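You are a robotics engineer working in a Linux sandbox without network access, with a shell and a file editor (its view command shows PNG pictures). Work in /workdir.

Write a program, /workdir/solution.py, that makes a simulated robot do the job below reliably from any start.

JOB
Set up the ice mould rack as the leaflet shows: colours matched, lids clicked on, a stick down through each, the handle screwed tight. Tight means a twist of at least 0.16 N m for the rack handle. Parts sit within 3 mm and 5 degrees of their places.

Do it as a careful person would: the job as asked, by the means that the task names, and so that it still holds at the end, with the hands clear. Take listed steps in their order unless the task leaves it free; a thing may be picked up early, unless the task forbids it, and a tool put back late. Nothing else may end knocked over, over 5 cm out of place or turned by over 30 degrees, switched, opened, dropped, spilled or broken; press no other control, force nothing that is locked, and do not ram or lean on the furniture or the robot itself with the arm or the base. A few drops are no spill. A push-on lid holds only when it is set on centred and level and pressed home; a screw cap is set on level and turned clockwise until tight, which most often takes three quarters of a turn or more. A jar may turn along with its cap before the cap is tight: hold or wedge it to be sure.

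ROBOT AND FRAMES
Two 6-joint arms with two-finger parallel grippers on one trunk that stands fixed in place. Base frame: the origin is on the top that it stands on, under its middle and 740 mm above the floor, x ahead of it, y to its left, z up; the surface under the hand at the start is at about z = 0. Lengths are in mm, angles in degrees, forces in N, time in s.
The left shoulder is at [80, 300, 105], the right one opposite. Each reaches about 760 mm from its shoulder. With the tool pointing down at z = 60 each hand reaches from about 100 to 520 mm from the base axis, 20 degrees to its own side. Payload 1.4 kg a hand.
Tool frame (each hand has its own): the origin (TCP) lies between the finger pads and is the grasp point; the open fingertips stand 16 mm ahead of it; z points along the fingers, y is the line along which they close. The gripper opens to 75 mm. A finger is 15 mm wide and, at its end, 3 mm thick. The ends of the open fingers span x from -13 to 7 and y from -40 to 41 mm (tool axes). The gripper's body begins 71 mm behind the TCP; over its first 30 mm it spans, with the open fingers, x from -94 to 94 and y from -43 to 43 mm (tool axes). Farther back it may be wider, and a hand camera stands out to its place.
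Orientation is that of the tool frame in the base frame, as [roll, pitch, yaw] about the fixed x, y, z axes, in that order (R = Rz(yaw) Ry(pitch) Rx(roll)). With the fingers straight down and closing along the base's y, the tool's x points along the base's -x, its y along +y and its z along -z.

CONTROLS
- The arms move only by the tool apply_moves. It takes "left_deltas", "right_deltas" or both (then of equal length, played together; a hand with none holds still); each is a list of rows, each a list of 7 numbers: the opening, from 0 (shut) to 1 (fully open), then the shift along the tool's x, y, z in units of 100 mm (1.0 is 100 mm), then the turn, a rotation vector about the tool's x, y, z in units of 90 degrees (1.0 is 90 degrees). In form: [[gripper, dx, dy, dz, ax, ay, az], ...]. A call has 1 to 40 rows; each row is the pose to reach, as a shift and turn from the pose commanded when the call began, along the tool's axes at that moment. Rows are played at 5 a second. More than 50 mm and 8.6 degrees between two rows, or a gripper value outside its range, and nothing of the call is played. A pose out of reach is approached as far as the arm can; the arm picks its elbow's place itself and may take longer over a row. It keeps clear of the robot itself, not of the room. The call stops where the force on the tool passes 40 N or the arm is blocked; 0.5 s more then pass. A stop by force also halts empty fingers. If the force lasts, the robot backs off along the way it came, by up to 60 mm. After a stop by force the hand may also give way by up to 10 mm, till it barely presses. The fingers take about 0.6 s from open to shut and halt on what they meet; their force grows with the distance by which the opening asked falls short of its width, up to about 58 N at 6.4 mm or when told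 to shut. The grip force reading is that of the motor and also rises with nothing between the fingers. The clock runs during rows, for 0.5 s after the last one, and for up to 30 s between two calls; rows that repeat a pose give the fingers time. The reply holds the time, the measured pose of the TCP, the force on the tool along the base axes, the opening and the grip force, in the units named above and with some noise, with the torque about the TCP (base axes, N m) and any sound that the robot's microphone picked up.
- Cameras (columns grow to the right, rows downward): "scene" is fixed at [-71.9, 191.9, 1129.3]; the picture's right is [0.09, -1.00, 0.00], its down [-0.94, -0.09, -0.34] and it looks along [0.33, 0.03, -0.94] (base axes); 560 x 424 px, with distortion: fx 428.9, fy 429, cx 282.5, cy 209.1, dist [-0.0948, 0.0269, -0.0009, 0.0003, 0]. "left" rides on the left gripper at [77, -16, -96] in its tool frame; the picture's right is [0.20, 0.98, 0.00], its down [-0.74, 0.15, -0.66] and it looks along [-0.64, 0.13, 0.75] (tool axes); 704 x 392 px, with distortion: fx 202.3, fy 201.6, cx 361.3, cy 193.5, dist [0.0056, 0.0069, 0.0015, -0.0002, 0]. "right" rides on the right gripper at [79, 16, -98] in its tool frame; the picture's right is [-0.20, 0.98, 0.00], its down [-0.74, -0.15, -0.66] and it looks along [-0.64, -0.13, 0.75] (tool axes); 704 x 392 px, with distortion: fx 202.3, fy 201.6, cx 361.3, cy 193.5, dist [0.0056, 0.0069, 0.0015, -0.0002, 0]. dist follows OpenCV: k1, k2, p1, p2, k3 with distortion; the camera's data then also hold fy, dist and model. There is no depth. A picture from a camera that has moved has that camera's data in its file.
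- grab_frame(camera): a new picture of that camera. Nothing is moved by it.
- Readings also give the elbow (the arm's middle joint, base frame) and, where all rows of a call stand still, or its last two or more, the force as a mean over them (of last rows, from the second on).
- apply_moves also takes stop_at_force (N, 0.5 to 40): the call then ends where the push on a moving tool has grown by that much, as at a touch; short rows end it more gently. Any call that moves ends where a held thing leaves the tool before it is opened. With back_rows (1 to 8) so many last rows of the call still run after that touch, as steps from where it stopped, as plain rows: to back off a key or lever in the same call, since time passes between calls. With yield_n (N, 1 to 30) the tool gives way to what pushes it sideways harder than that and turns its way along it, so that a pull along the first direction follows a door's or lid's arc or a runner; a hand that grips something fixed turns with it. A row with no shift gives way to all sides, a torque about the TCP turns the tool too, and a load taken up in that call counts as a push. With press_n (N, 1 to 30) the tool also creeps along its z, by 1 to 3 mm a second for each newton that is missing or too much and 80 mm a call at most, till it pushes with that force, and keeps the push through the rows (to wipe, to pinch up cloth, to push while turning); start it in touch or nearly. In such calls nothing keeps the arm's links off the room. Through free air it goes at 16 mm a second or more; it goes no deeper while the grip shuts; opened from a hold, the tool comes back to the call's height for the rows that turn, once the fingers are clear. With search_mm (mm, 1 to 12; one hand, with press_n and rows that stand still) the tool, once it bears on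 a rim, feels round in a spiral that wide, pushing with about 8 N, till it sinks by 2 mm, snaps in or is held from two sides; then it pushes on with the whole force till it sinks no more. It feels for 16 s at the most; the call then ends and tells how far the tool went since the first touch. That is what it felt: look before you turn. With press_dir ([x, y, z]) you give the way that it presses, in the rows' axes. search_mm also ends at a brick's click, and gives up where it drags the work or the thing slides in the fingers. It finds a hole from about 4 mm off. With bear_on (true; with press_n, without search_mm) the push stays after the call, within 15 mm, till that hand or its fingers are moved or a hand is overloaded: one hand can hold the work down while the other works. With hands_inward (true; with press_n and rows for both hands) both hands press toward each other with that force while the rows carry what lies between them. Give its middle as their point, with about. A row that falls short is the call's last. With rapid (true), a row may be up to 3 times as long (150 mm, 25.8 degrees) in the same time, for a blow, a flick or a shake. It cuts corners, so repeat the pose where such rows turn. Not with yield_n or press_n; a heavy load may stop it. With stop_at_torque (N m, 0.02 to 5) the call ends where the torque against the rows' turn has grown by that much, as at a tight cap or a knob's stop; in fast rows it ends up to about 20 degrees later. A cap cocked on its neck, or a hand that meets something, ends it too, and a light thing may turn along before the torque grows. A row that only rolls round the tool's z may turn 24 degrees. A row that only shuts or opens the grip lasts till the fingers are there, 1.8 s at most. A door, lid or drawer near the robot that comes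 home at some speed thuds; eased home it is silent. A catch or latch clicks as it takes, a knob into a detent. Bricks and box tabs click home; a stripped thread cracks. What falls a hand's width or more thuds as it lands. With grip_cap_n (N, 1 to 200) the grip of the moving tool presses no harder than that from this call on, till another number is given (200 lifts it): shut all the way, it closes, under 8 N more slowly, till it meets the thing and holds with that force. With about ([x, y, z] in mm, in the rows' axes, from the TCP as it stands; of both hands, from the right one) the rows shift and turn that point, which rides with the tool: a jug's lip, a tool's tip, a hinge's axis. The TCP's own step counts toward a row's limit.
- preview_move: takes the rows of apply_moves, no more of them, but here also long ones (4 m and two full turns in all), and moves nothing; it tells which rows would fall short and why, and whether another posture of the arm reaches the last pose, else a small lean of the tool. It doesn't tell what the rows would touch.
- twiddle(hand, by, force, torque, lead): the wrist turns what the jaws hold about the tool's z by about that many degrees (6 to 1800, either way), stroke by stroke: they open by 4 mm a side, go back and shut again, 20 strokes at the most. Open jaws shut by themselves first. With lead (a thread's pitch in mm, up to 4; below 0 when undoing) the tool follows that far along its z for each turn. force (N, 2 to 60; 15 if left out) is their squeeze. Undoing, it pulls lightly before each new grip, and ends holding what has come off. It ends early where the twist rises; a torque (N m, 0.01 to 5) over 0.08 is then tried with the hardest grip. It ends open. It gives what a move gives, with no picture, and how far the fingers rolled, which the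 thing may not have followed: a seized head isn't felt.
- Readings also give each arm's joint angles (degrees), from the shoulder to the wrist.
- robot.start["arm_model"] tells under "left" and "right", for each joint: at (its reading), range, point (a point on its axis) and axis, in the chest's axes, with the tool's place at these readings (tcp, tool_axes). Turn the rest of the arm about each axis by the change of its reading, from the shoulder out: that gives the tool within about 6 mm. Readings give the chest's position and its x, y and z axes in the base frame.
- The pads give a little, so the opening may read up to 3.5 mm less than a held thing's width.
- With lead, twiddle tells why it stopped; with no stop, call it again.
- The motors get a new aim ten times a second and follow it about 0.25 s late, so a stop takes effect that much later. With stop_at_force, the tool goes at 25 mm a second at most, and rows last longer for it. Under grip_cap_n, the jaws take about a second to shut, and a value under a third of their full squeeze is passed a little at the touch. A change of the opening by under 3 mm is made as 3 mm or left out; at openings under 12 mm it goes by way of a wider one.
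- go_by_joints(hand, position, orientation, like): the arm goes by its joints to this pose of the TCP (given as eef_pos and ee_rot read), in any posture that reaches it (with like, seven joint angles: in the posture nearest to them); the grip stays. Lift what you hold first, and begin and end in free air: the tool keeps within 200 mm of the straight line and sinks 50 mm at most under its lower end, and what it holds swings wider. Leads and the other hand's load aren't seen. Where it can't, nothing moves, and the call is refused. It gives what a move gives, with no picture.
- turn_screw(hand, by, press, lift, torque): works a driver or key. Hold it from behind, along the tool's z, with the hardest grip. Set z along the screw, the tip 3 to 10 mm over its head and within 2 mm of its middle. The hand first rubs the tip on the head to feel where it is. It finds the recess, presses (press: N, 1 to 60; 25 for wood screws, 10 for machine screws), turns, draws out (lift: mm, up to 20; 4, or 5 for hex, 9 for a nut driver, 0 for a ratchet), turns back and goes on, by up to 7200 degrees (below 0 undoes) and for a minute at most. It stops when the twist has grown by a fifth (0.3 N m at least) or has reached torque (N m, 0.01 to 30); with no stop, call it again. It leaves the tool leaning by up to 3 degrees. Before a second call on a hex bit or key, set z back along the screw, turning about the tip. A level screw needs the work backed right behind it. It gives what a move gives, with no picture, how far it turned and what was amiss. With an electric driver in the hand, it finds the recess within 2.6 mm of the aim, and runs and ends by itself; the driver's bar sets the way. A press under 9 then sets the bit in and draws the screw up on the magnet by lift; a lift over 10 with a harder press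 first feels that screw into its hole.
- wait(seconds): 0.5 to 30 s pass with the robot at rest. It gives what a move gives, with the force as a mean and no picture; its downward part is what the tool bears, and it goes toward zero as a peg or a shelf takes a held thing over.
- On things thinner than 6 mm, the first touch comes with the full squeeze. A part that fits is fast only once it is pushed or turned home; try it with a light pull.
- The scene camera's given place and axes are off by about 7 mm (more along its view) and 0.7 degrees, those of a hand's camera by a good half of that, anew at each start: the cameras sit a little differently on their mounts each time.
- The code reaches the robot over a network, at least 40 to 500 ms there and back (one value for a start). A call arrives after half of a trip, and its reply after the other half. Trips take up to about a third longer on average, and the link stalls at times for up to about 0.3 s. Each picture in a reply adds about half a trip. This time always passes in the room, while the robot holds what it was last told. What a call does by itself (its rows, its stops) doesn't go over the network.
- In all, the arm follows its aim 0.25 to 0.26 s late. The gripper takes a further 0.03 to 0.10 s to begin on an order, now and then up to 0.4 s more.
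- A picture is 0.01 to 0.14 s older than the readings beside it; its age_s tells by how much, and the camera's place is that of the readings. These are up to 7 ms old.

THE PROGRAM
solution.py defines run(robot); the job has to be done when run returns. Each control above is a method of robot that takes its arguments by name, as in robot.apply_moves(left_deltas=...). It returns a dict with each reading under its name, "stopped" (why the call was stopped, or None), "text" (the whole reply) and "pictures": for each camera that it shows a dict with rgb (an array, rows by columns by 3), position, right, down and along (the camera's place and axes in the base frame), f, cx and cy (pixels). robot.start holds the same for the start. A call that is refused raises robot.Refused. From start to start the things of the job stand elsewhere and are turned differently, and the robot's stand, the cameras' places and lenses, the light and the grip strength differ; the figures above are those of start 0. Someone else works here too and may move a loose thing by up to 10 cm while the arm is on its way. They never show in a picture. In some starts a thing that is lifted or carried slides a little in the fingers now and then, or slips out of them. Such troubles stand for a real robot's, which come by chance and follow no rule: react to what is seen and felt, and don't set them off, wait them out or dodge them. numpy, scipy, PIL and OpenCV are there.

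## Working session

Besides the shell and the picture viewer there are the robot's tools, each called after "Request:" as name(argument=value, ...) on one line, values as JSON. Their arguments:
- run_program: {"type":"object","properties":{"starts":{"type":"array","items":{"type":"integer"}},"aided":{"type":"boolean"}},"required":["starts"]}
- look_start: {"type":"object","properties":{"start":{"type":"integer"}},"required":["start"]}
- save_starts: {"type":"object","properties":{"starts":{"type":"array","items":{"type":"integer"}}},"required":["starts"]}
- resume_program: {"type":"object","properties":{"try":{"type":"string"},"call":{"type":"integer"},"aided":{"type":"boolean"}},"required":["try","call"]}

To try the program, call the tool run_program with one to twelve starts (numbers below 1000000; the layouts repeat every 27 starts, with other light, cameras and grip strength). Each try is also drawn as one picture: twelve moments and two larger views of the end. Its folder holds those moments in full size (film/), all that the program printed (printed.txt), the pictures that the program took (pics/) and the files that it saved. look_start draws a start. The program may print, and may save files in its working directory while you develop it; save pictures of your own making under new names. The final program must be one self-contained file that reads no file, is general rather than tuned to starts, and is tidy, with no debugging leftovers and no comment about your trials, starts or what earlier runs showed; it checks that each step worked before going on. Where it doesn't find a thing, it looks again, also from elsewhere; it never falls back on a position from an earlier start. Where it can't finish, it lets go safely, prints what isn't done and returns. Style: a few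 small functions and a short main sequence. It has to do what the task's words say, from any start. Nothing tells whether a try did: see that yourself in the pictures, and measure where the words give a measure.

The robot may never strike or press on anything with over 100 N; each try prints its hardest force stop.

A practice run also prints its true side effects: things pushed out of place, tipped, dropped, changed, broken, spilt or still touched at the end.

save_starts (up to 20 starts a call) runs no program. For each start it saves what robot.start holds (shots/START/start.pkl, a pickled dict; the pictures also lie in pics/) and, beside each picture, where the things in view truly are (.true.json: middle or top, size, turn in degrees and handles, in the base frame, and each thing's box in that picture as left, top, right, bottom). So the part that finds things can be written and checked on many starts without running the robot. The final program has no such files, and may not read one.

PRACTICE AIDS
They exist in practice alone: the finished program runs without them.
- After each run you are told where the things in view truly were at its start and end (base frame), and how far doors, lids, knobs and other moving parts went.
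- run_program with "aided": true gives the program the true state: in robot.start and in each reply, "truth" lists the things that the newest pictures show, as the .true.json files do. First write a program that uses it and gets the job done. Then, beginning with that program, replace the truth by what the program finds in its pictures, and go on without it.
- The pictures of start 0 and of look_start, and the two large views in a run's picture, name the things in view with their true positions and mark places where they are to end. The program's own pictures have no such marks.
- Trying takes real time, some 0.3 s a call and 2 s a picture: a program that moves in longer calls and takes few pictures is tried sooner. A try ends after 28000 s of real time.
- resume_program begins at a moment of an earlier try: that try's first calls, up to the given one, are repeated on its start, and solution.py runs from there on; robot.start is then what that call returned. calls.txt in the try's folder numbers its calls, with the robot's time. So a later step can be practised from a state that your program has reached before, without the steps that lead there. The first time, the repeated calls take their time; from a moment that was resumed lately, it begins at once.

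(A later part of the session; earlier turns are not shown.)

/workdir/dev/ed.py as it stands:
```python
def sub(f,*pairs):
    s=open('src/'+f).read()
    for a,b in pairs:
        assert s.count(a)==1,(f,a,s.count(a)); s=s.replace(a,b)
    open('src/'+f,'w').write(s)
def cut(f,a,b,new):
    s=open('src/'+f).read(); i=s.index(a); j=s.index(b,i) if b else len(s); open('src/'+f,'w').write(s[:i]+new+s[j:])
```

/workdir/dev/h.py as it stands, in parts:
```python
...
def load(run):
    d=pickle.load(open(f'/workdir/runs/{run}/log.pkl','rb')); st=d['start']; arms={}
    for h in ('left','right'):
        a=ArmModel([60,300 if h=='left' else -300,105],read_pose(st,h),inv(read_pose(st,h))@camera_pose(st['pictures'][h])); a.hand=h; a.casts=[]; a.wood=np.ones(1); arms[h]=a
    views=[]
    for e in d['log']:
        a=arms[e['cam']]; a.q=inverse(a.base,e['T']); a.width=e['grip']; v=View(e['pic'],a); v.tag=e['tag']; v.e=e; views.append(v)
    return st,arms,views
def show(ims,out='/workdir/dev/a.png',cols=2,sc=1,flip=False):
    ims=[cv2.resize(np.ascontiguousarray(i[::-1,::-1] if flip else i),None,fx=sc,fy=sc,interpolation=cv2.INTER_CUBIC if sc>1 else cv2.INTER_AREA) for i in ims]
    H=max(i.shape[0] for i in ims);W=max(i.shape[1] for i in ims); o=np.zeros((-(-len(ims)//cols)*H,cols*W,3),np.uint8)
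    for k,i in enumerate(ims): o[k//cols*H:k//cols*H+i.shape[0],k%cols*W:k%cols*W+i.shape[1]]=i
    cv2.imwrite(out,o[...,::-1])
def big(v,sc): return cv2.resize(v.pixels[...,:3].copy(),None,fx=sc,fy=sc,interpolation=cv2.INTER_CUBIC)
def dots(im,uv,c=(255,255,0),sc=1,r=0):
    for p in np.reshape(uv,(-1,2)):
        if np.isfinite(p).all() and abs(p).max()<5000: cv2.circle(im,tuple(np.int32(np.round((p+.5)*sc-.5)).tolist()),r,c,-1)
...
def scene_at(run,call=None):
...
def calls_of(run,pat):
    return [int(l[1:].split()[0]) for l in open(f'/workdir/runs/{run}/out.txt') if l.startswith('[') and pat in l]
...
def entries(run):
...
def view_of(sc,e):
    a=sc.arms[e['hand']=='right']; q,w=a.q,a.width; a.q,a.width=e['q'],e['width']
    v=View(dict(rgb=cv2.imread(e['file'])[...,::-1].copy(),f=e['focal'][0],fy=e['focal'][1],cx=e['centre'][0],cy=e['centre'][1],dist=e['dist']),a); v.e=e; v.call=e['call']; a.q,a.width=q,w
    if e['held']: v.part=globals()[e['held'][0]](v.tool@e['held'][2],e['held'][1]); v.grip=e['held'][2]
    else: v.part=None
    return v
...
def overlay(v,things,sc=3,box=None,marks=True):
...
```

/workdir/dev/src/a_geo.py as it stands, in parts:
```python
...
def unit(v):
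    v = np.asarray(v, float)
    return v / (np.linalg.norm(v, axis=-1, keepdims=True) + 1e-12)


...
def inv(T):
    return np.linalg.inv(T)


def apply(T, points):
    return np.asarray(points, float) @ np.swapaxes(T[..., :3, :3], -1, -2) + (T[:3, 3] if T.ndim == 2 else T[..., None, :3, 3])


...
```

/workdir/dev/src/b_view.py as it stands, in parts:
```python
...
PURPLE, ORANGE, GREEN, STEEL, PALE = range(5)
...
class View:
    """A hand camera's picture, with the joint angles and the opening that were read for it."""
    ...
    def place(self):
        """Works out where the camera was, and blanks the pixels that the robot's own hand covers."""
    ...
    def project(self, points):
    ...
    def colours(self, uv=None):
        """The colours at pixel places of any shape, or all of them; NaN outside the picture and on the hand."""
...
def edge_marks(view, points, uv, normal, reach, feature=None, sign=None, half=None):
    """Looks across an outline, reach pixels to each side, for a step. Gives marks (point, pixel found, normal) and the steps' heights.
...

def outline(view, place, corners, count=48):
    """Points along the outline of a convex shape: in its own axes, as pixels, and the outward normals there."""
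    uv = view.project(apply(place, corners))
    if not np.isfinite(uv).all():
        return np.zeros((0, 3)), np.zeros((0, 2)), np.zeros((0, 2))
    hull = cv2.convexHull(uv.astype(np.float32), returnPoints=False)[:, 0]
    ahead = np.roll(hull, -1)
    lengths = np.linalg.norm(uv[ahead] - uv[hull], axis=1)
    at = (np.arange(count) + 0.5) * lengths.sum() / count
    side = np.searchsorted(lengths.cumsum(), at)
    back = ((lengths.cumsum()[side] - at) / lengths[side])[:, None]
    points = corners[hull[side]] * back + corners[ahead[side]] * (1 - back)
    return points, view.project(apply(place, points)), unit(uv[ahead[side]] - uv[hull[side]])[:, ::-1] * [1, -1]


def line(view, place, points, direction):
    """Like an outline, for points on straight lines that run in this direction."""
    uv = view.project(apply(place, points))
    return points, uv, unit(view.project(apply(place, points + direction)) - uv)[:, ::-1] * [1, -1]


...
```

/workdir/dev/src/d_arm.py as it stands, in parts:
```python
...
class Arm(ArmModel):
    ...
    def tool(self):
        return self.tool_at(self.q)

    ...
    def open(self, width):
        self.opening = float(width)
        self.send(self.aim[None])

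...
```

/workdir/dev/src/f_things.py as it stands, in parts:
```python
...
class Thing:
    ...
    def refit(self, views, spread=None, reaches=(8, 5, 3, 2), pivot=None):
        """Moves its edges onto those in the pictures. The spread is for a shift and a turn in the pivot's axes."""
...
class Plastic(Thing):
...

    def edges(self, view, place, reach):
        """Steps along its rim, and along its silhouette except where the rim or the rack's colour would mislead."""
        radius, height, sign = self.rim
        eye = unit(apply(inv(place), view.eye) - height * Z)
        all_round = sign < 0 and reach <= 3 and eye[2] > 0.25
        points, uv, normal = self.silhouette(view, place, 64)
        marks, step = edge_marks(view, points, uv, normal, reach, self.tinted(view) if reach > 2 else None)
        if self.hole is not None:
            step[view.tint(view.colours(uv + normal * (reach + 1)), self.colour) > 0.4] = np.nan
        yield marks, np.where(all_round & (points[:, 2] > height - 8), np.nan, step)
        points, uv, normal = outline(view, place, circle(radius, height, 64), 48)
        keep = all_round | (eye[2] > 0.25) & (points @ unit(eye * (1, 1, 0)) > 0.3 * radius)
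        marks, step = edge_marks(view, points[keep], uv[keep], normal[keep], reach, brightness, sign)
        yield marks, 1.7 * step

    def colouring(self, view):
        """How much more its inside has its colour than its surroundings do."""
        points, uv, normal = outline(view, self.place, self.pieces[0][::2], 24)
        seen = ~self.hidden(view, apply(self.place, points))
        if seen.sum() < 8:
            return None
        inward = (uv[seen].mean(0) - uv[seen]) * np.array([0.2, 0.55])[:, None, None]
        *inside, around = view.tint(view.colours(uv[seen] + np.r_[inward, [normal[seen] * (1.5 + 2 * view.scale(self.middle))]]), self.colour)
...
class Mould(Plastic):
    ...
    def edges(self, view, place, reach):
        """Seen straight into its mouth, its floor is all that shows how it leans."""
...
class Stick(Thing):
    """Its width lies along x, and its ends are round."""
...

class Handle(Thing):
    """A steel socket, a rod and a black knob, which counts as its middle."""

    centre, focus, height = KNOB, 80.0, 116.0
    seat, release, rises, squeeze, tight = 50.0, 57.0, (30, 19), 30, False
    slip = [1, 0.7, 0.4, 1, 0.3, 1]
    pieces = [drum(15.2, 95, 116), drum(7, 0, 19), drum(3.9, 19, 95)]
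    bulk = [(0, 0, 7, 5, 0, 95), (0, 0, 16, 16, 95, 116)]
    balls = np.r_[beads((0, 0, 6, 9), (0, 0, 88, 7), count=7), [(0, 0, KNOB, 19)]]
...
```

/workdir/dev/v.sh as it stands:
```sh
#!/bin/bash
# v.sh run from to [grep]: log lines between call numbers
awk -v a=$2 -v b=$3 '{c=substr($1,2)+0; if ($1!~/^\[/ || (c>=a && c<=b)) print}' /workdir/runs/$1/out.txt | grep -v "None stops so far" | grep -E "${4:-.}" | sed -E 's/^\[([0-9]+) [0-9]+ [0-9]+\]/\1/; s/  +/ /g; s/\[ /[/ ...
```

```bash
cd /workdir/dev; W=200 ./v.sh 032_start133 627 9999 | grep -v " fed" | tail -22 | cut -c1-200; echo; W=200 ./v.sh 032_start137 0 9999 "TROUBLE|no way|swept|GAVE|rack \[.*holder|lid \[.*\|" | tail -14
```

```text
630 rack [-0.5 0.3 0. -0. 0. 0.3] 0.91
630 in hand [-0.4 -0. -0.1 -0.1 -0.5 0. ] 0.94
630 deliver stick 4 [-16.9 -0.6 102.9 67.3 -25.8 69.1]
632 rack near [0.3 -0.2 0. -0. -0. -0.3] 0.86
632 in hand [0.3 0. 0. 0. 0.4 -0. ] 1.00
632 slot [0.9 -1.2 25.9] 1.34
632 truly [338.2 172.4 164.2] mould [336, 173, 41] y-105 t0 | stick [336, 173, 164] y-89 t3
643 slid 0.00
646 PLACED stick 4
648 check handle [591.4 521.5 13.9] 85.21 0.83
648 no way handle [588.4 519.8 15.7]
691 swept handle [588 517 14] t86 0.73
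694 check handle [591.8 518.3 14.4] 85.28 0.82
694 no way handle [589.4 517.1 15.8]
737 swept handle [586 516 16] t87 0.76
740 check handle [592.4 518.9 14.3] 85.12 0.80
740 no way handle [589.8 517.4 15.8]
783 swept handle [589 517 14] t86 0.65
786 check handle [591.7 518.1 14.6] 85.47 0.83
786 no way handle [589.6 517. 15.8]
829 swept handle [587 516 15] t86 0.70
830 GAVE UP

80 rack [281.4 260.3] 0.18 holder [396. -14.] 90.00
80 orange lid [76 103 15] t2 1.00 | green lid [323 -91 16] t0 0.98 | purple lid [323 -14 18] t1 0.98 | orange mould [47 550 42] t0 0.95 | orange mould [417 610 44] t1 0.90 | purple mould [239 434 49] 
401 no way green lid [530. -28.8 3.4]
445 swept green lid [528 -30 6] t2 0.89 | purple lid [307 713 14] t20 0.47 | purple lid [620 -75 28] t20 0.35
448 no way green lid [529.6 -28.6 4. ]
492 swept green lid [530 -29 5] t2 0.86 | purple lid [315 717 10] t12 0.43 | purple lid [452 729 13] t13 0.42
494 no way green lid [529.3 -28.6 3.5]
538 swept green lid [530 -32 6] t5 0.84 | purple lid [307 715 12] t21 0.42
541 no way green lid [529.6 -28.3 3.8]
585 swept green lid [530 -30 6] t3 0.83 | purple lid [451 731 10] t16 0.49 | purple lid [316 721 8] t13 0.45
586 GAVE UP
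```

```bash
cd /workdir/dev; cat > t81.py <<'E'
from h import *
# dataset of in-hand stick views
out=[]
for run in sorted(glob.glob('/workdir/runs/032_start*'))+sorted(glob.glob('/workdir/runs/031_start*')):
    run=os.path.basename(run); E=[e for e in entries(run) if e['held'] and e['held'][0]=='Stick']
    if not E: continue
    sc=scene_at(run,E[0]['call']); near=set(calls_of(run,'rack near'))
    for e in E:
        v=view_of(sc,e); a=v.arm; v.arm=None
        out.append((run,e['call'],e['call'] in near,v))
print(len(out)); pickle.dump([(r,c,n,{k:x for k,x in v.__dict__.items() if k!='part'}) for r,c,n,v in out],open('sticks.pkl','wb'))
E
time python3 t81.py; cat src/a_geo.py | grep -E "^def |^class |^[A-Z_, ]+ = " ; cat src/e_plan.py
```

```text
180
X, Y, Z = np.eye(3)
DOWN = np.diag([-1.0, 1.0, -1.0])
DICE = np.random.default_rng(0)
def unit(v):
def spin(axis, degrees):
def rot(degrees):
def rotvec(R):
def pose(R=np.eye(3), p=(0, 0, 0)):
    T = np.zeros(np.broadcast_shapes(R.shape[:-2], p.shape[:-1]) + (4, 4))
def shift(*p):
def up(mm):
def level_pose(x, y, yaw, z=0.0):
def tilt_of(place):
def inv(T):
def apply(T, points):
def nudged(T, x):
def gap(A, B):
    D = inv(A) @ B
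def heading(v):
def wrap(degrees, period=360):
def ramp(value, low, high):
def grid(*ranges):
def circle(radius, z=0.0, n=48):
def drum(radius, low, high):
SHOULDER, UPPER, FOREARM, WRIST, REACH = 20.0, 264.0, np.array([245.0, 0, 60]), 74.0, np.array([44.0, 0, 166.3])
LIMITS = np.array([[-145, 145], [-88, 118], [30, 175], [-88, 88], [-88, 88], [-118, 118]], float)
def chain(base, q):
    R = last @ spin(Z, q[4]) @ spin(X, q[5]) @ spin(Y, 90)
def forward(base, q):
def inverse(base, T):
    R = spin(Z, -yaw) @ T[..., :3, :3]
def slack(q):
def leaning(azimuth, tilt, roll=0.0, side=0.0):
def sag(q):
class ArmModel:
    SPREAD = np.array([0.45, 0.45, 0.4, 2.5, 1.5, 2, 1, 1, 1.2, 2, 2, 4.5, 0.3, 0.3, 0.3])
    DROOP = 2.8  # how far the tool hangs below its reading at the start
def box(low, high):
def hand_pieces(width):


# ---------------------------------------------------------------- choosing grips

class Grasp:
    """A way to hold a part: the tool's pose in the part's axes, which may be turned about the part's upright."""

    def __init__(self, tool, turns, width, opening, squeeze, cost=0.0):
        self.turns, self.width, self.opening, self.squeeze, self.cost = turns, width, opening, squeeze, cost
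        self.tools = pose(spin(Z, np.array(turns))) @ tool


def pinch(height, depth, lean, turn=0):
    """A tool pose that has this point of a part's upright so deep between the fingers, which lean about their closing line."""
    return pose(spin(Z, turn) @ spin(Y, lean) @ DOWN, height * Z) @ up(-depth)


def lean_of(grip):
    return np.degrees(np.arctan2(grip[0, 2], -grip[2, 2]))


ANY_WAY, EITHER_WAY = np.arange(0, 360, 11.25), (0, 180)
NO_GRASP = Grasp(np.eye(4), [0], 0, 0, 0, np.inf)


def accesses(arm, grasps, place, moves, obstacles, failures=()):
    """For each grasp of a part at this place: the cost of its best tool pose that can also make these shifts, and that pose."""
    which = np.concatenate([[n] * len(grasp.tools) for n, grasp in enumerate(grasps)])
    tools = place @ np.concatenate([grasp.tools for grasp in grasps])
    q = arm.joints_for(pose(p=moves)[:, None] @ tools)
    leeway = 0 if arm.held is None else 1.5  # a part that is in the hand has to go somewhere
    spare, room = slack(q).min(0) + leeway, np.full(len(tools), -1.0)
    for opening in {grasp.opening for grasp in grasps}:
        some = (spare > 2) & np.array([grasps[n].opening == opening for n in which])
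        if some.any():
            room[some] = arm.room(q[:, some], obstacles, opening).min(0) + leeway
    q = q[0]
    cost = 4 * ramp(room, 12, 1.5) ** 2 + 2 * ramp(spare, 8, 2) + ramp(q[:, 2], 60, 30) + abs(q[:, 4:]).sum(1) / 200
    cost[room < 1.5] = np.inf
    for failed in failures:
        cost += 2 * (np.linalg.norm((tools - failed)[:, :3] * (1, 1, 1, 0.02), axis=(1, 2)) < 0.6)
    best = [np.flatnonzero(which == n)[cost[which == n].argmin()] for n in range(len(grasps))]
    return cost[best] + [grasp.cost / 2 for grasp in grasps], tools[best]


def viewpoints(arm, point, R, obstacles, distance, part=None):
    """Free tool poses, the best first, that are turned about like R and have a point well in the camera's view, and a part there unhidden."""
    azimuth = heading(point - arm.base)
    roll = np.clip(wrap(heading(R[:, 1]) - azimuth - 90), -105, 105)
    turns = np.array([spin(spin(Z, azimuth) @ Y, -lean) @ R for lean in (0, 10, 20)]
                     + [leaning(azimuth, tilt, one) for one in (roll, roll / 2, 0, 80, -80) for tilt in (0, 10, 20, 30, 40, 50)])
    tools = np.concatenate([pose(turns, point - turns @ (0.15 * ahead, 0, ahead)) for ahead in (distance, 0.75 * distance, 1.5 * distance)])
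    q = arm.joints_for(tools)
    room = arm.room(q, obstacles, max(arm.opening, arm.width), arm.carried)
    cost = 8 * ramp(room, 16, 0) + 3 * ramp(tools[:, 2, 3], 100, 60) + 8 * (slack(q) < 3) + np.add.outer(range(3), np.arange(len(turns)) / 20).ravel()
    tools, cost = tools[cost < 8], cost[cost < 8]
    if part is not None:
        corners = apply(part.place, part.pieces[0][::5])
        cost += [6 * part.others.hide(corners, eye).mean() for eye in (tools @ arm.mount())[:, :3, 3]]
    return tools[np.argsort(cost)]
real	0m6.043s
user	0m5.720s
sys	0m0.472s
```

```bash
cd /workdir/dev; cat > t82.py <<'E'
from h import *
D=pickle.load(open('sticks.pkl','rb'))
def mk(d):
    v=View.__new__(View); v.__dict__.update(d); return v
def strip_only(self, view, place, reach):
    points, uv, normal = line(view, place, self.spine, Z)
    half = sum(abs(((view.project(apply(place, points + side)) - uv) * normal).sum(1, keepdims=True)) for side in (5 * X, Y))
    yield edge_marks(view, points, uv, normal, reach, half=np.maximum(half, 1.2))
Stick.edges=strip_only
def find_foot(self, view, tool):
    """Pivots it in the fingers so that it ends where its colour does"""
    (foot,), (normal,) = line(view, self.place, np.array([5*Z]), Z)[1:]
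    down = unit(foot - view.project(apply(self.place, 15 * Z)))
    half = abs((view.project(apply(self.place, self.foot)) - foot) @ normal).max()
    end = ((view.project(apply(self.place, self.foot)) - foot) @ down).max()
    t = np.arange(-45, 20, 0.5)
    centre, *flanks = (view.colours(foot + np.outer(t + end, down) + side * (half + 2.2) * normal) for side in (0, -1, 1))
    seen = np.isfinite(centre + sum(flanks)).all(1)
    t, centre, flanks = t[seen], centre[seen], [f[seen] for f in flanks]
    if not len(t) or t[0] > -8: return None
    own, back = np.median(centre[:20], 0), sum(flanks) / 2
    def d2(a, b): return ((a - b) ** 2).sum(-1)
    gain = np.clip((d2(centre, back) - d2(centre, own)) / (300 + d2(*flanks) / 2), -1, 1)
    gain = (d2(centre, back) - d2(centre, own)) / (200 + d2(centre, back) + d2(centre, own) + d2(*flanks) / 2)
    total = gain.cumsum() - 0.004 * t ** 2
    best = total.argmax()
    sharp = total[best] - total[abs(t - t[best]) > 3].max()
    return t[best] + .25, sharp, foot + (t[best] + .25 + end) * down, foot + end * down, normal
ims=[]; rows=[]
for r,c,n,d in D:
    v=mk(d); st=Stick(v.tool@v.grip,PALE); st.refit([v],[.01,.5,.01,.7,.01,.3],(8,5,3,2),v.tool)
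    o=find_foot(st,v,v.tool)
    if o is None: print(r,c,'none'); continue
    rows.append((r,c,n,o[0],o[1]))
    s=4; im=big(v,s); dots(im,o[3]+np.outer([-9,9],o[4]),(0,255,255),s,2); dots(im,o[2]+np.outer([-7,7],o[4]),(255,0,0),s,2)
    x=int(np.clip(o[3][0]-16,0,670)); y=int(np.clip(o[3][1]-22,0,330)); im=im[y*s:(y+55)*s,x*s:(x+32)*s].copy()
    cv2.putText(im,f'{r[-3:]} {c}',(2,12),0,.45,(255,255,255),1); cv2.putText(im,f'{o[0]:.1f} {o[1]:.1f}',(2,214),0,.5,(255,255,255),1); ims.append(im)
k=int(sys.argv[1]); show(ims[k:k+60],cols=12)
E
python3 t82.py 0
```

```text
032_start141 510 none
```

View /workdir/dev/a.png

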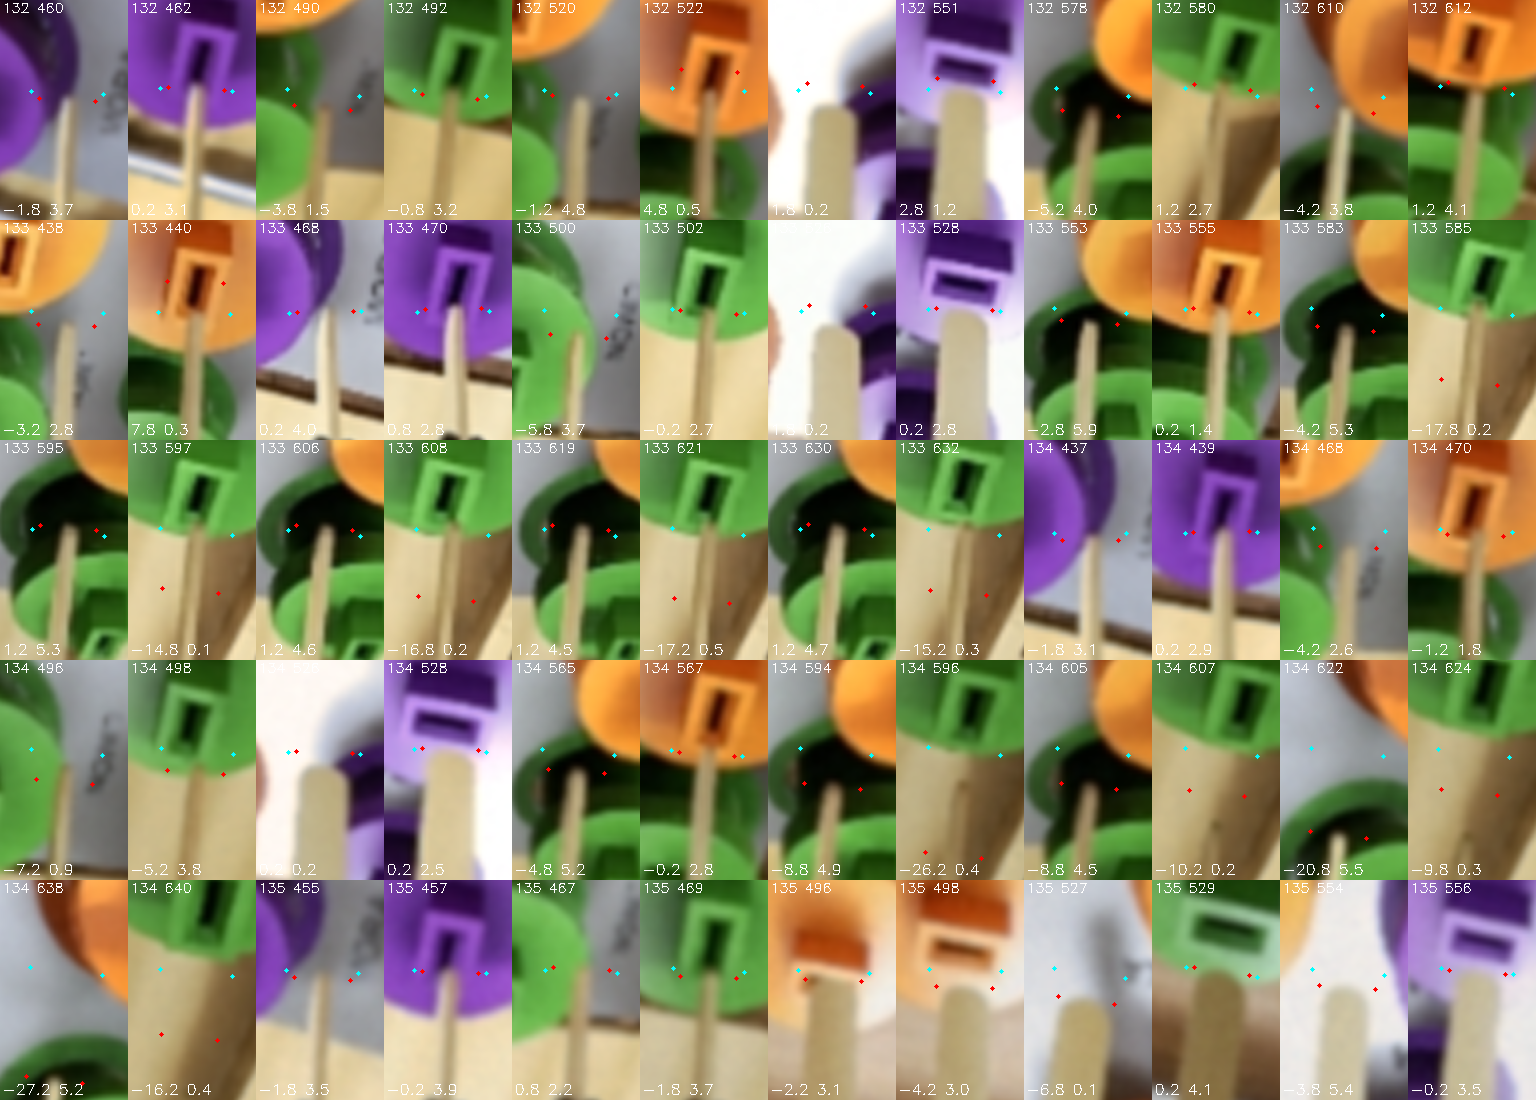

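```bash
cd /workdir/dev; W=130 ./v.sh 032_start133 574 645 | grep -vE "^[0-9]+ (rack|recover|deliver)" | head -70
```

```text
574 stick itself 1.00 [-90.4 0.4 0. 0.4 0.4 -0. ]
574 check stick [390.4 -106. 65. ] 0.57 0.95
574 choose stick [390.4 -106. 65. ] 0.57 left 9 4
576 stick itself 0.88 [-90.3 -1. 0. -0.7 0.3 -0. ]
576 hover stick [2.2 -0.7 0. -1.1 -0.1 -1.7] 0.93
580 shut 1.40 2 [-1.2 -1. -0.9 -0. 0.1 -0. ] [2.7 -3.7 1.6]
583 in hand [-2.1 0.2 -0.5 -0.3 -3.1 0. ] 0.94
585 in hand [0.3 0. 0. 0. 0.3 -0. ] 1.00
585 slot [0.6 -1. 25.6] 0.85
585 truly [336.2 172.9 161.2] mould [336, 173, 41] y-105 t0 | stick [334, 173, 160] y-90 t3
587 fed 100.50 [0.4 -0.6 101.2] [0.7 -0.1 -0.1]
588 fed 95.50 [-0.1 1.1 96. ] [3.4 -0.7 1.9]
589 fed 90.50 [0.3 -1. 90.6] [1.7 0.2 1.7]
590 fed 85.50 [0.2 -0.3 85.7] [1.8 0.2 0.8]
591 fed 80.50 [0.1 -0.3 83.4] [1.1 -1.7 0.6]
591 landed 83.40 -5.40 [1.1 -1.7 0.6]
592 TROUBLE the stick did not go in
595 in hand [-0.2 0. -0. -0. -0.3 0. ] 0.95
597 in hand [0.3 0.1 0. 0.1 0.2 -0. ] 1.00
597 slot [0.6 -1. 25.7] 1.03
597 truly [337.6 173.4 161.8] mould [336, 173, 41] y-105 t0 | stick [335, 178, 164] y-90 t3
599 fed 100.50 [0.9 -0.2 100.6] [0.8 -0.3 0.7]
600 fed 95.50 [-0.6 -0.3 96.3] [2.1 -0.5 1.4]
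601 fed 90.50 [-0. 1.2 91.2] [3.5 -1.3 2.1]
602 fed 85.50 [-0.4 -0.3 90.2] [0.8 2.4 3.5]
602 landed 90.24 1.26 [0.8 2.4 3.5]
603 TROUBLE the stick did not go in
606 in hand [-0.3 -0. -0. 0. -0.4 -0. ] 0.94
608 in hand [0.4 0.1 0. 0.1 0.3 -0. ] 1.00
608 slot [0.7 -1.1 25.8] 1.30
608 truly [339.4 173.8 161.9] mould [336, 173, 41] y-105 t0 | stick [337, 177, 163] y-90 t3
612 fed 100.50 [-0.4 0.7 101.1] [1.7 0.5 2.1]
613 fed 95.50 [-0.2 -0.5 96.8] [1.2 -0.1 1.1]
614 fed 90.50 [-0. 0.7 91.8] [1.2 -0.9 1.6]
615 fed 85.50 [-0. -0.4 91.6] [1.2 0.1 4.6]
615 landed 91.57 -0.07 [1.2 0.1 4.6]
616 TROUBLE the stick did not go in
619 in hand [-0.2 -0. -0. 0. -0.3 -0. ] 0.95
621 in hand [0.4 0.1 0. 0.1 0.3 -0. ] 1.00
621 slot [0.8 -1.2 25.8] 1.31
621 truly [337.6 174. 162.7] mould [336, 173, 41] y-105 t0 | stick [335, 177, 164] y-90 t3
623 fed 100.50 [0.8 -0.1 101.2] [2.6 -1.1 0.6]
624 fed 95.50 [-0.5 0. 95.6] [3.1 0.2 1.5]
625 fed 90.50 [-0.9 -0.4 90.5] [3.2 0. 0.8]
626 fed 85.50 [1.2 0.8 90. ] [1.8 0.3 4.1]
626 landed 89.95 1.55 [1.8 0.3 4.1]
627 TROUBLE the stick did not go in
630 in hand [-0.4 -0. -0.1 -0.1 -0.5 0. ] 0.94
632 in hand [0.3 0. 0. 0. 0.4 -0. ] 1.00
632 slot [0.9 -1.2 25.9] 1.34
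632 truly [338.2 172.4 164.2] mould [336, 173, 41] y-105 t0 | stick [336, 173, 164] y-89 t3
634 fed 100.50 [0.6 -0.7 101.5] [3.5 -0.5 2.9]
635 fed 95.50 [-0.2 1.1 95.6] [2.9 -0.5 1.2]
636 fed 90.50 [0.1 -1.6 91.4] [-0.2 0.8 -0.6]
637 fed 85.50 [0.1 -0.4 87.8] [-0.3 -0.2 1.4]
638 fed 80.50 [-1. -1.4 81.2] [2.6 -0.5 1.4]
639 fed 75.50 [0.1 -1.5 76.6] [4. 0.3 1.8]
640 fed 70.50 [-0.1 -0.3 69.7] [0.1 0.6 -0.6]
643 slid 0.00
```

```bash
cd /workdir/dev; cp -r src src_v8; cat > /tmp/e.py <<'E'
from ed import *
cut('src/f_things.py','''    def edges(self, view, place, reach):
        """The strip along its middle line''','''class Handle(Thing):''','''    def edges(self, view, place, reach):
        """The strip along its middle line, and its foot where that strip clearly ends."""
        points, uv, normal = line(view, place, self.spine, Z)
        half = sum(abs(((view.project(apply(place, points + side)) - uv) * normal).sum(1, keepdims=True)) for side in (5 * X, Y))
        yield edge_marks(view, points, uv, normal, reach, half=np.maximum(half, 1.2))
        axis, down, aside = uv[0], unit(uv[0] - uv[3]), (half[0] + 2.2) * normal[0]
        points, uv, normal = outline(view, place, self.foot, 120)
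        beyond, tip = np.arange(-45, 20, 0.5), normal @ down > 0.75
        strip = view.colours(axis + np.outer(beyond + ((uv - axis) @ down).max(initial=0), down) + np.outer((0, -1, 1), aside)[:, None])
        seen = np.isfinite(strip).all((0, 2))
        if self.hole is None and seen[beyond < -8].any():
            beyond, strip = beyond[seen], strip[:, seen]
            total = stands_out(strip, np.median(strip[0, :20], 0)).cumsum() - 0.004 * beyond ** 2
            end = beyond[total.argmax()] + 0.25
            if total.max() > total[abs(beyond - end) > 3].max(initial=-9) + 1.2:
                yield np.c_[points, uv + end * down, normal][tip], np.full(tip.sum(), 99.0)

    def search(self, view, places):
        """Its edges tell wide turns already."""


''')
sub('src/b_view.py',('''def outline(view''','''def stands_out(strip, own):
    """From -1 to 1: whether the colours along a line are rather this one than those to its two sides, which the strip holds after them."""
    plain, owned, uneven = (((a - b) ** 2).sum(-1) for a, b in ((strip[0], strip[1:].mean(0)), (strip[0], own), strip[1:]))
    return (plain - owned) / (200 + plain + owned + uneven / 2)


def outline(view'''))
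E
PYTHONPATH=. python3 /tmp/e.py; cat > t82.py <<'E'
from h import *
D=pickle.load(open('sticks.pkl','rb'))
def mk(d):
    v=View.__new__(View); v.__dict__.update(d); return v
ims=[]; last=None; unsure=0; diffs=[]
for r,c,n,d in D:
    v=mk(d); st=Stick(v.tool@v.grip,PALE); 
    if n and last is not None: st.place=v.tool@last[0]
    p0=st.place; st.refit([v],st.slip,(8,5,3,2),v.tool); sure=len(list(st.edges(v,st.place,2)))>1
    g=inv(v.tool)@st.place; mv=np.linalg.norm(st.place[:3,3]-p0[:3,3])
    if n and last is not None:
        if not sure and not last[1]: print('neither',r,c)
        if sure and last[1]: diffs.append(mv); 
        if sure and last[1] and mv>2: print('differ',r,c,round(mv,1))
    last=None if n else (g,sure)
    s=4; im=overlay(v,[st],s); o=v.project(st.place[:3,3])
    if not np.isfinite(o).all(): continue
    x=int(np.clip(o[0]-16,0,670)); y=int(np.clip(o[1]-22,0,330)); im=im[y*s:(y+55)*s,x*s:(x+32)*s].copy()
    cv2.putText(im,f'{r[-3:]} {c}',(2,12),0,.45,(255,255,255),1); cv2.putText(im,f'{mv:.1f} {sure}',(2,214),0,.5,(255,255,255),1); ims.append(im)
print(np.percentile(diffs,[50,75,90,95]),len(diffs))
k=int(sys.argv[1]); show(ims[k:k+60],cols=12)
E
python3 t82.py 112
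```

```text
differ 032_start134 498 3.8
differ 032_start134 607 2.5
differ 032_start134 624 4.6
differ 032_start134 640 4.0
differ 032_start135 498 4.0
differ 032_start138 729 3.0
differ 032_start141 451 3.8
differ 032_start141 615 4.7
differ 032_start142 449 2.1
differ 032_start142 492 2.3
[0.63 1.06 2.15 3.8 ] 90Traceback (most recent call last):
  File "/tmp/e.py", line 2, in <module>
    cut('src/f_things.py','''    def edges(self, view, place, reach):
    ~~~^^^^^^^^^^^^^^^^^^^^^^^^^^^^^^^^^^^^^^^^^^^^^^^^^^^^^^^^^^^^^^
            """The strip along its middle line''','''class Handle(Thing):''','''    def edges(self, view, place, reach):
            ^^^^^^^^^^^^^^^^^^^^^^^^^^^^^^^^^^^^^^^^^^^^^^^^^^^^^^^^^^^^^^^^^^^^^^^^^^^^^^^^^^^^^^^^^^^^^^^^^^^^^^^^^^^^
    ...<19 lines>...
    
    
    ''')
    ^^^^
  File "/workdir/dev/ed.py", line 7, in cut
    s=open('src/'+f).read(); i=s.index(a); j=s.index(b,i) if b else len(s); open('src/'+f,'w').write(s[:i]+new+s[j:])
      ~~~~^^^^^^^^^^
FileNotFoundError: [Errno 2] No such file or directory: 'src/src/f_things.py'
```

View /workdir/dev/a.png

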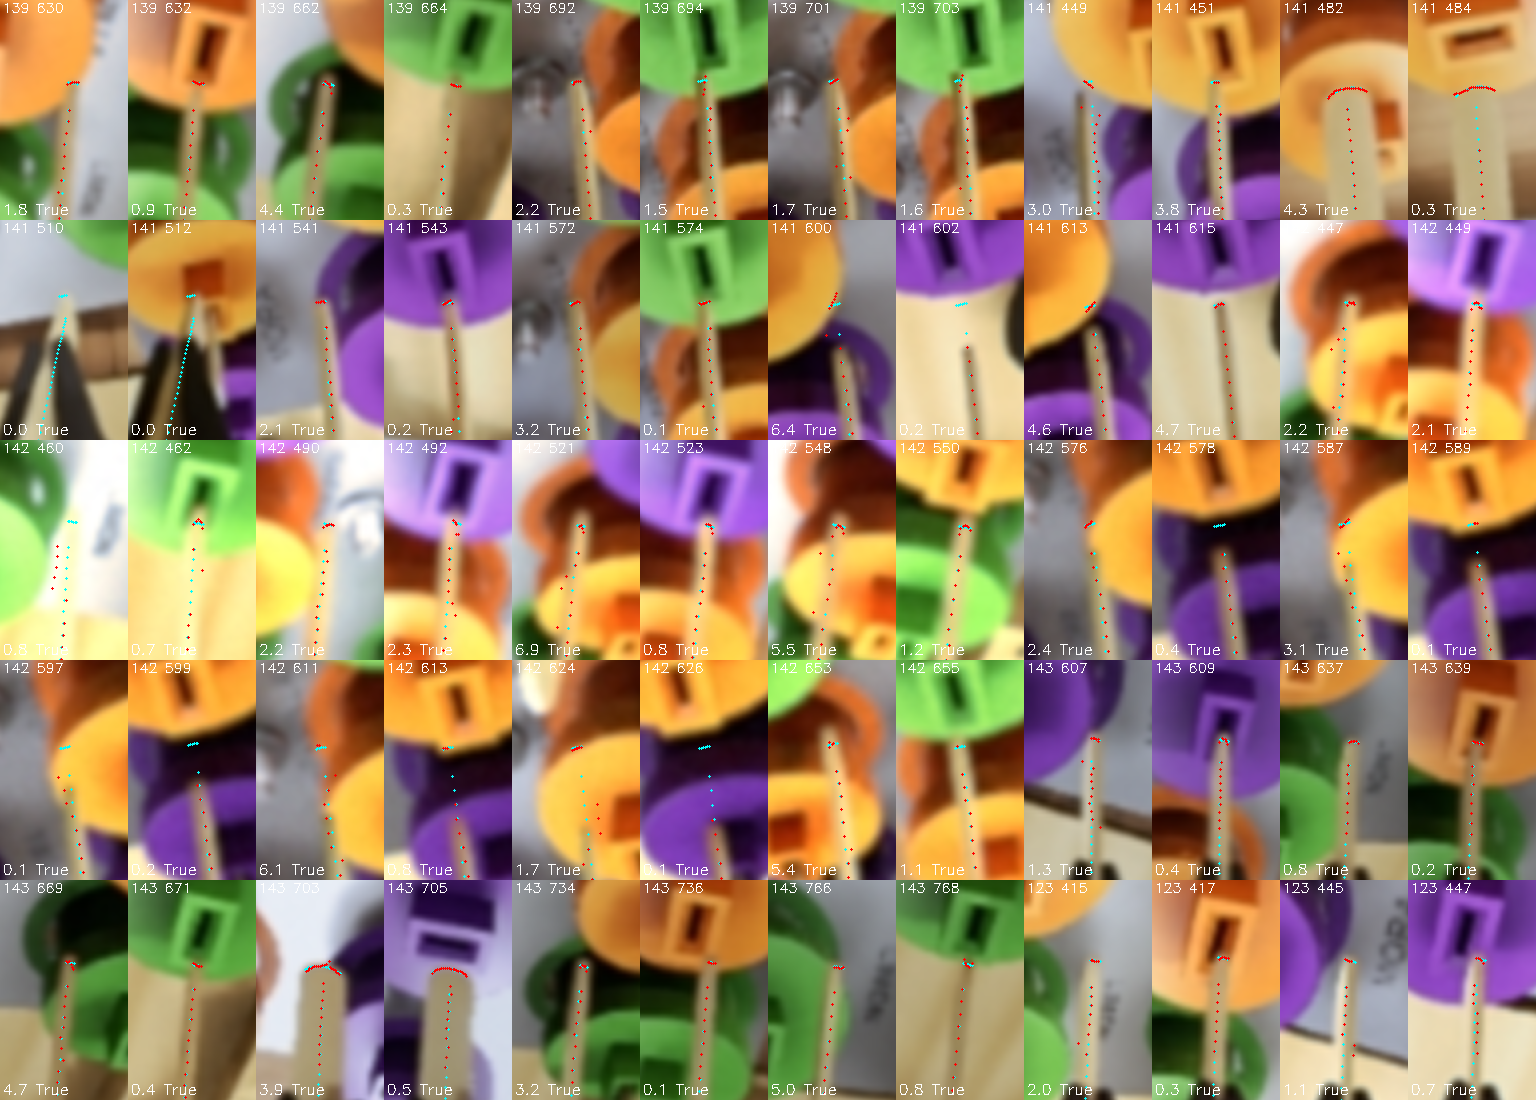

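```bash
cd /workdir/dev; sed -i "s#'src/#'#g" /tmp/e.py; PYTHONPATH=. python3 /tmp/e.py; python3 t82.py 112
```

```text
neither 032_start132 551
differ 032_start136 697 9.3
neither 032_start138 662
neither 032_start138 675
neither 032_start138 689
neither 032_start138 715
neither 032_start138 729
neither 032_start138 743
neither 032_start138 754
neither 032_start138 767
neither 032_start138 778
neither 032_start138 790
neither 032_start139 632
differ 032_start139 703 3.8
neither 032_start141 512
neither 032_start143 705
differ 032_start143 736 2.1
[0.75 1.38 1.86 2.56] 36
```

View /workdir/dev/a.png

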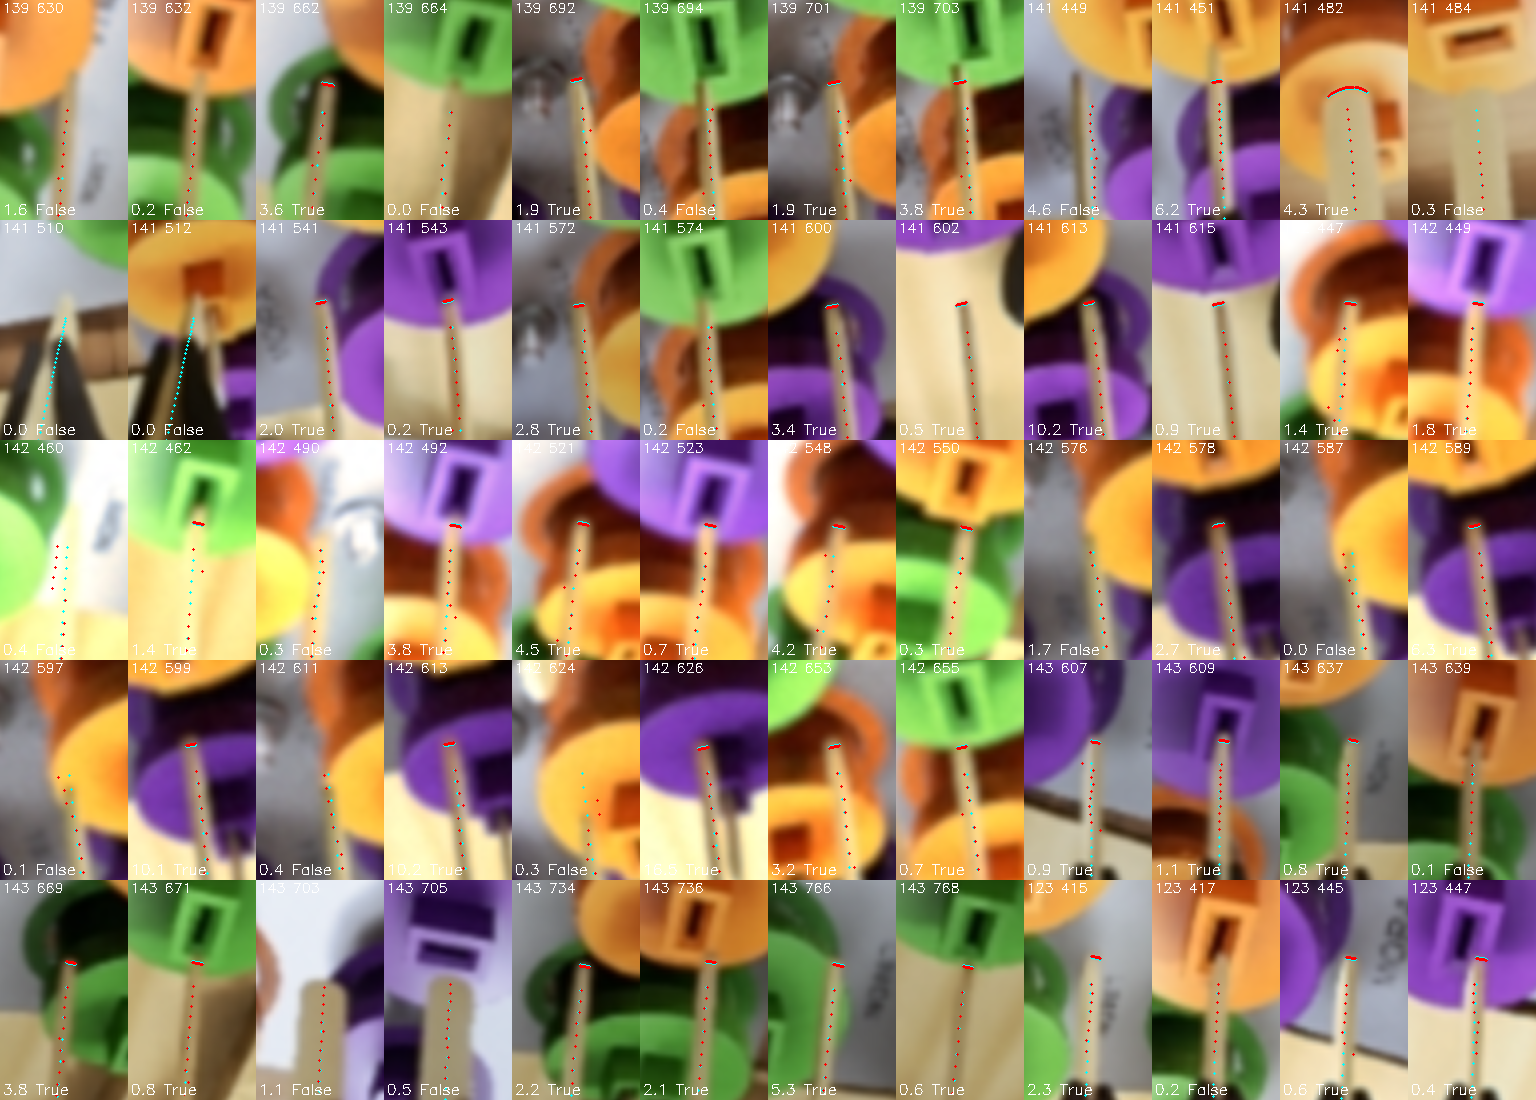

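```bash
cd /workdir/dev; cat > /tmp/e.py <<'E'
from ed import *
cut('b_view.py','def stands_out(','def outline(view','''def stands_out(strip, own):
    """From -1 to 1: whether the colours along a line are rather shades of this one than those to its sides, which the strip holds after them."""
    shades = np.outer(np.clip(strip[0] @ own / (own @ own + 1), 0.6, 1.2), own)
    plain, owned, uneven = (((a - b) ** 2).sum(-1) for a, b in ((strip[0], strip[1:].mean(0)), (strip[0], shades), strip[1:]))
    return (plain - owned) / (200 + plain + owned + uneven / 2)


''')
E
PYTHONPATH=. python3 /tmp/e.py; python3 t82.py 60
```

```text
neither 032_start132 492
differ 032_start132 522 7.9
neither 032_start133 470
differ 032_start133 502 10.1
differ 032_start133 555 8.8
differ 032_start133 597 10.5
neither 032_start134 439
neither 032_start134 528
differ 032_start134 567 8.5
neither 032_start135 498
differ 032_start135 529 5.7
neither 032_start135 619
neither 032_start136 666
neither 032_start138 621
neither 032_start138 662
neither 032_start138 675
neither 032_start138 689
neither 032_start138 702
neither 032_start138 715
neither 032_start138 729
neither 032_start138 743
neither 032_start138 754
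neither 032_start138 778
neither 032_start138 790
neither 032_start139 601
neither 032_start139 632
differ 032_start141 451 8.7
neither 032_start141 512
neither 032_start142 462
neither 032_start142 492
differ 031_start123 417 7.8
neither 031_start123 447
neither 031_start123 535
[ 5.68  8.6   9.6  10.24] 15
```

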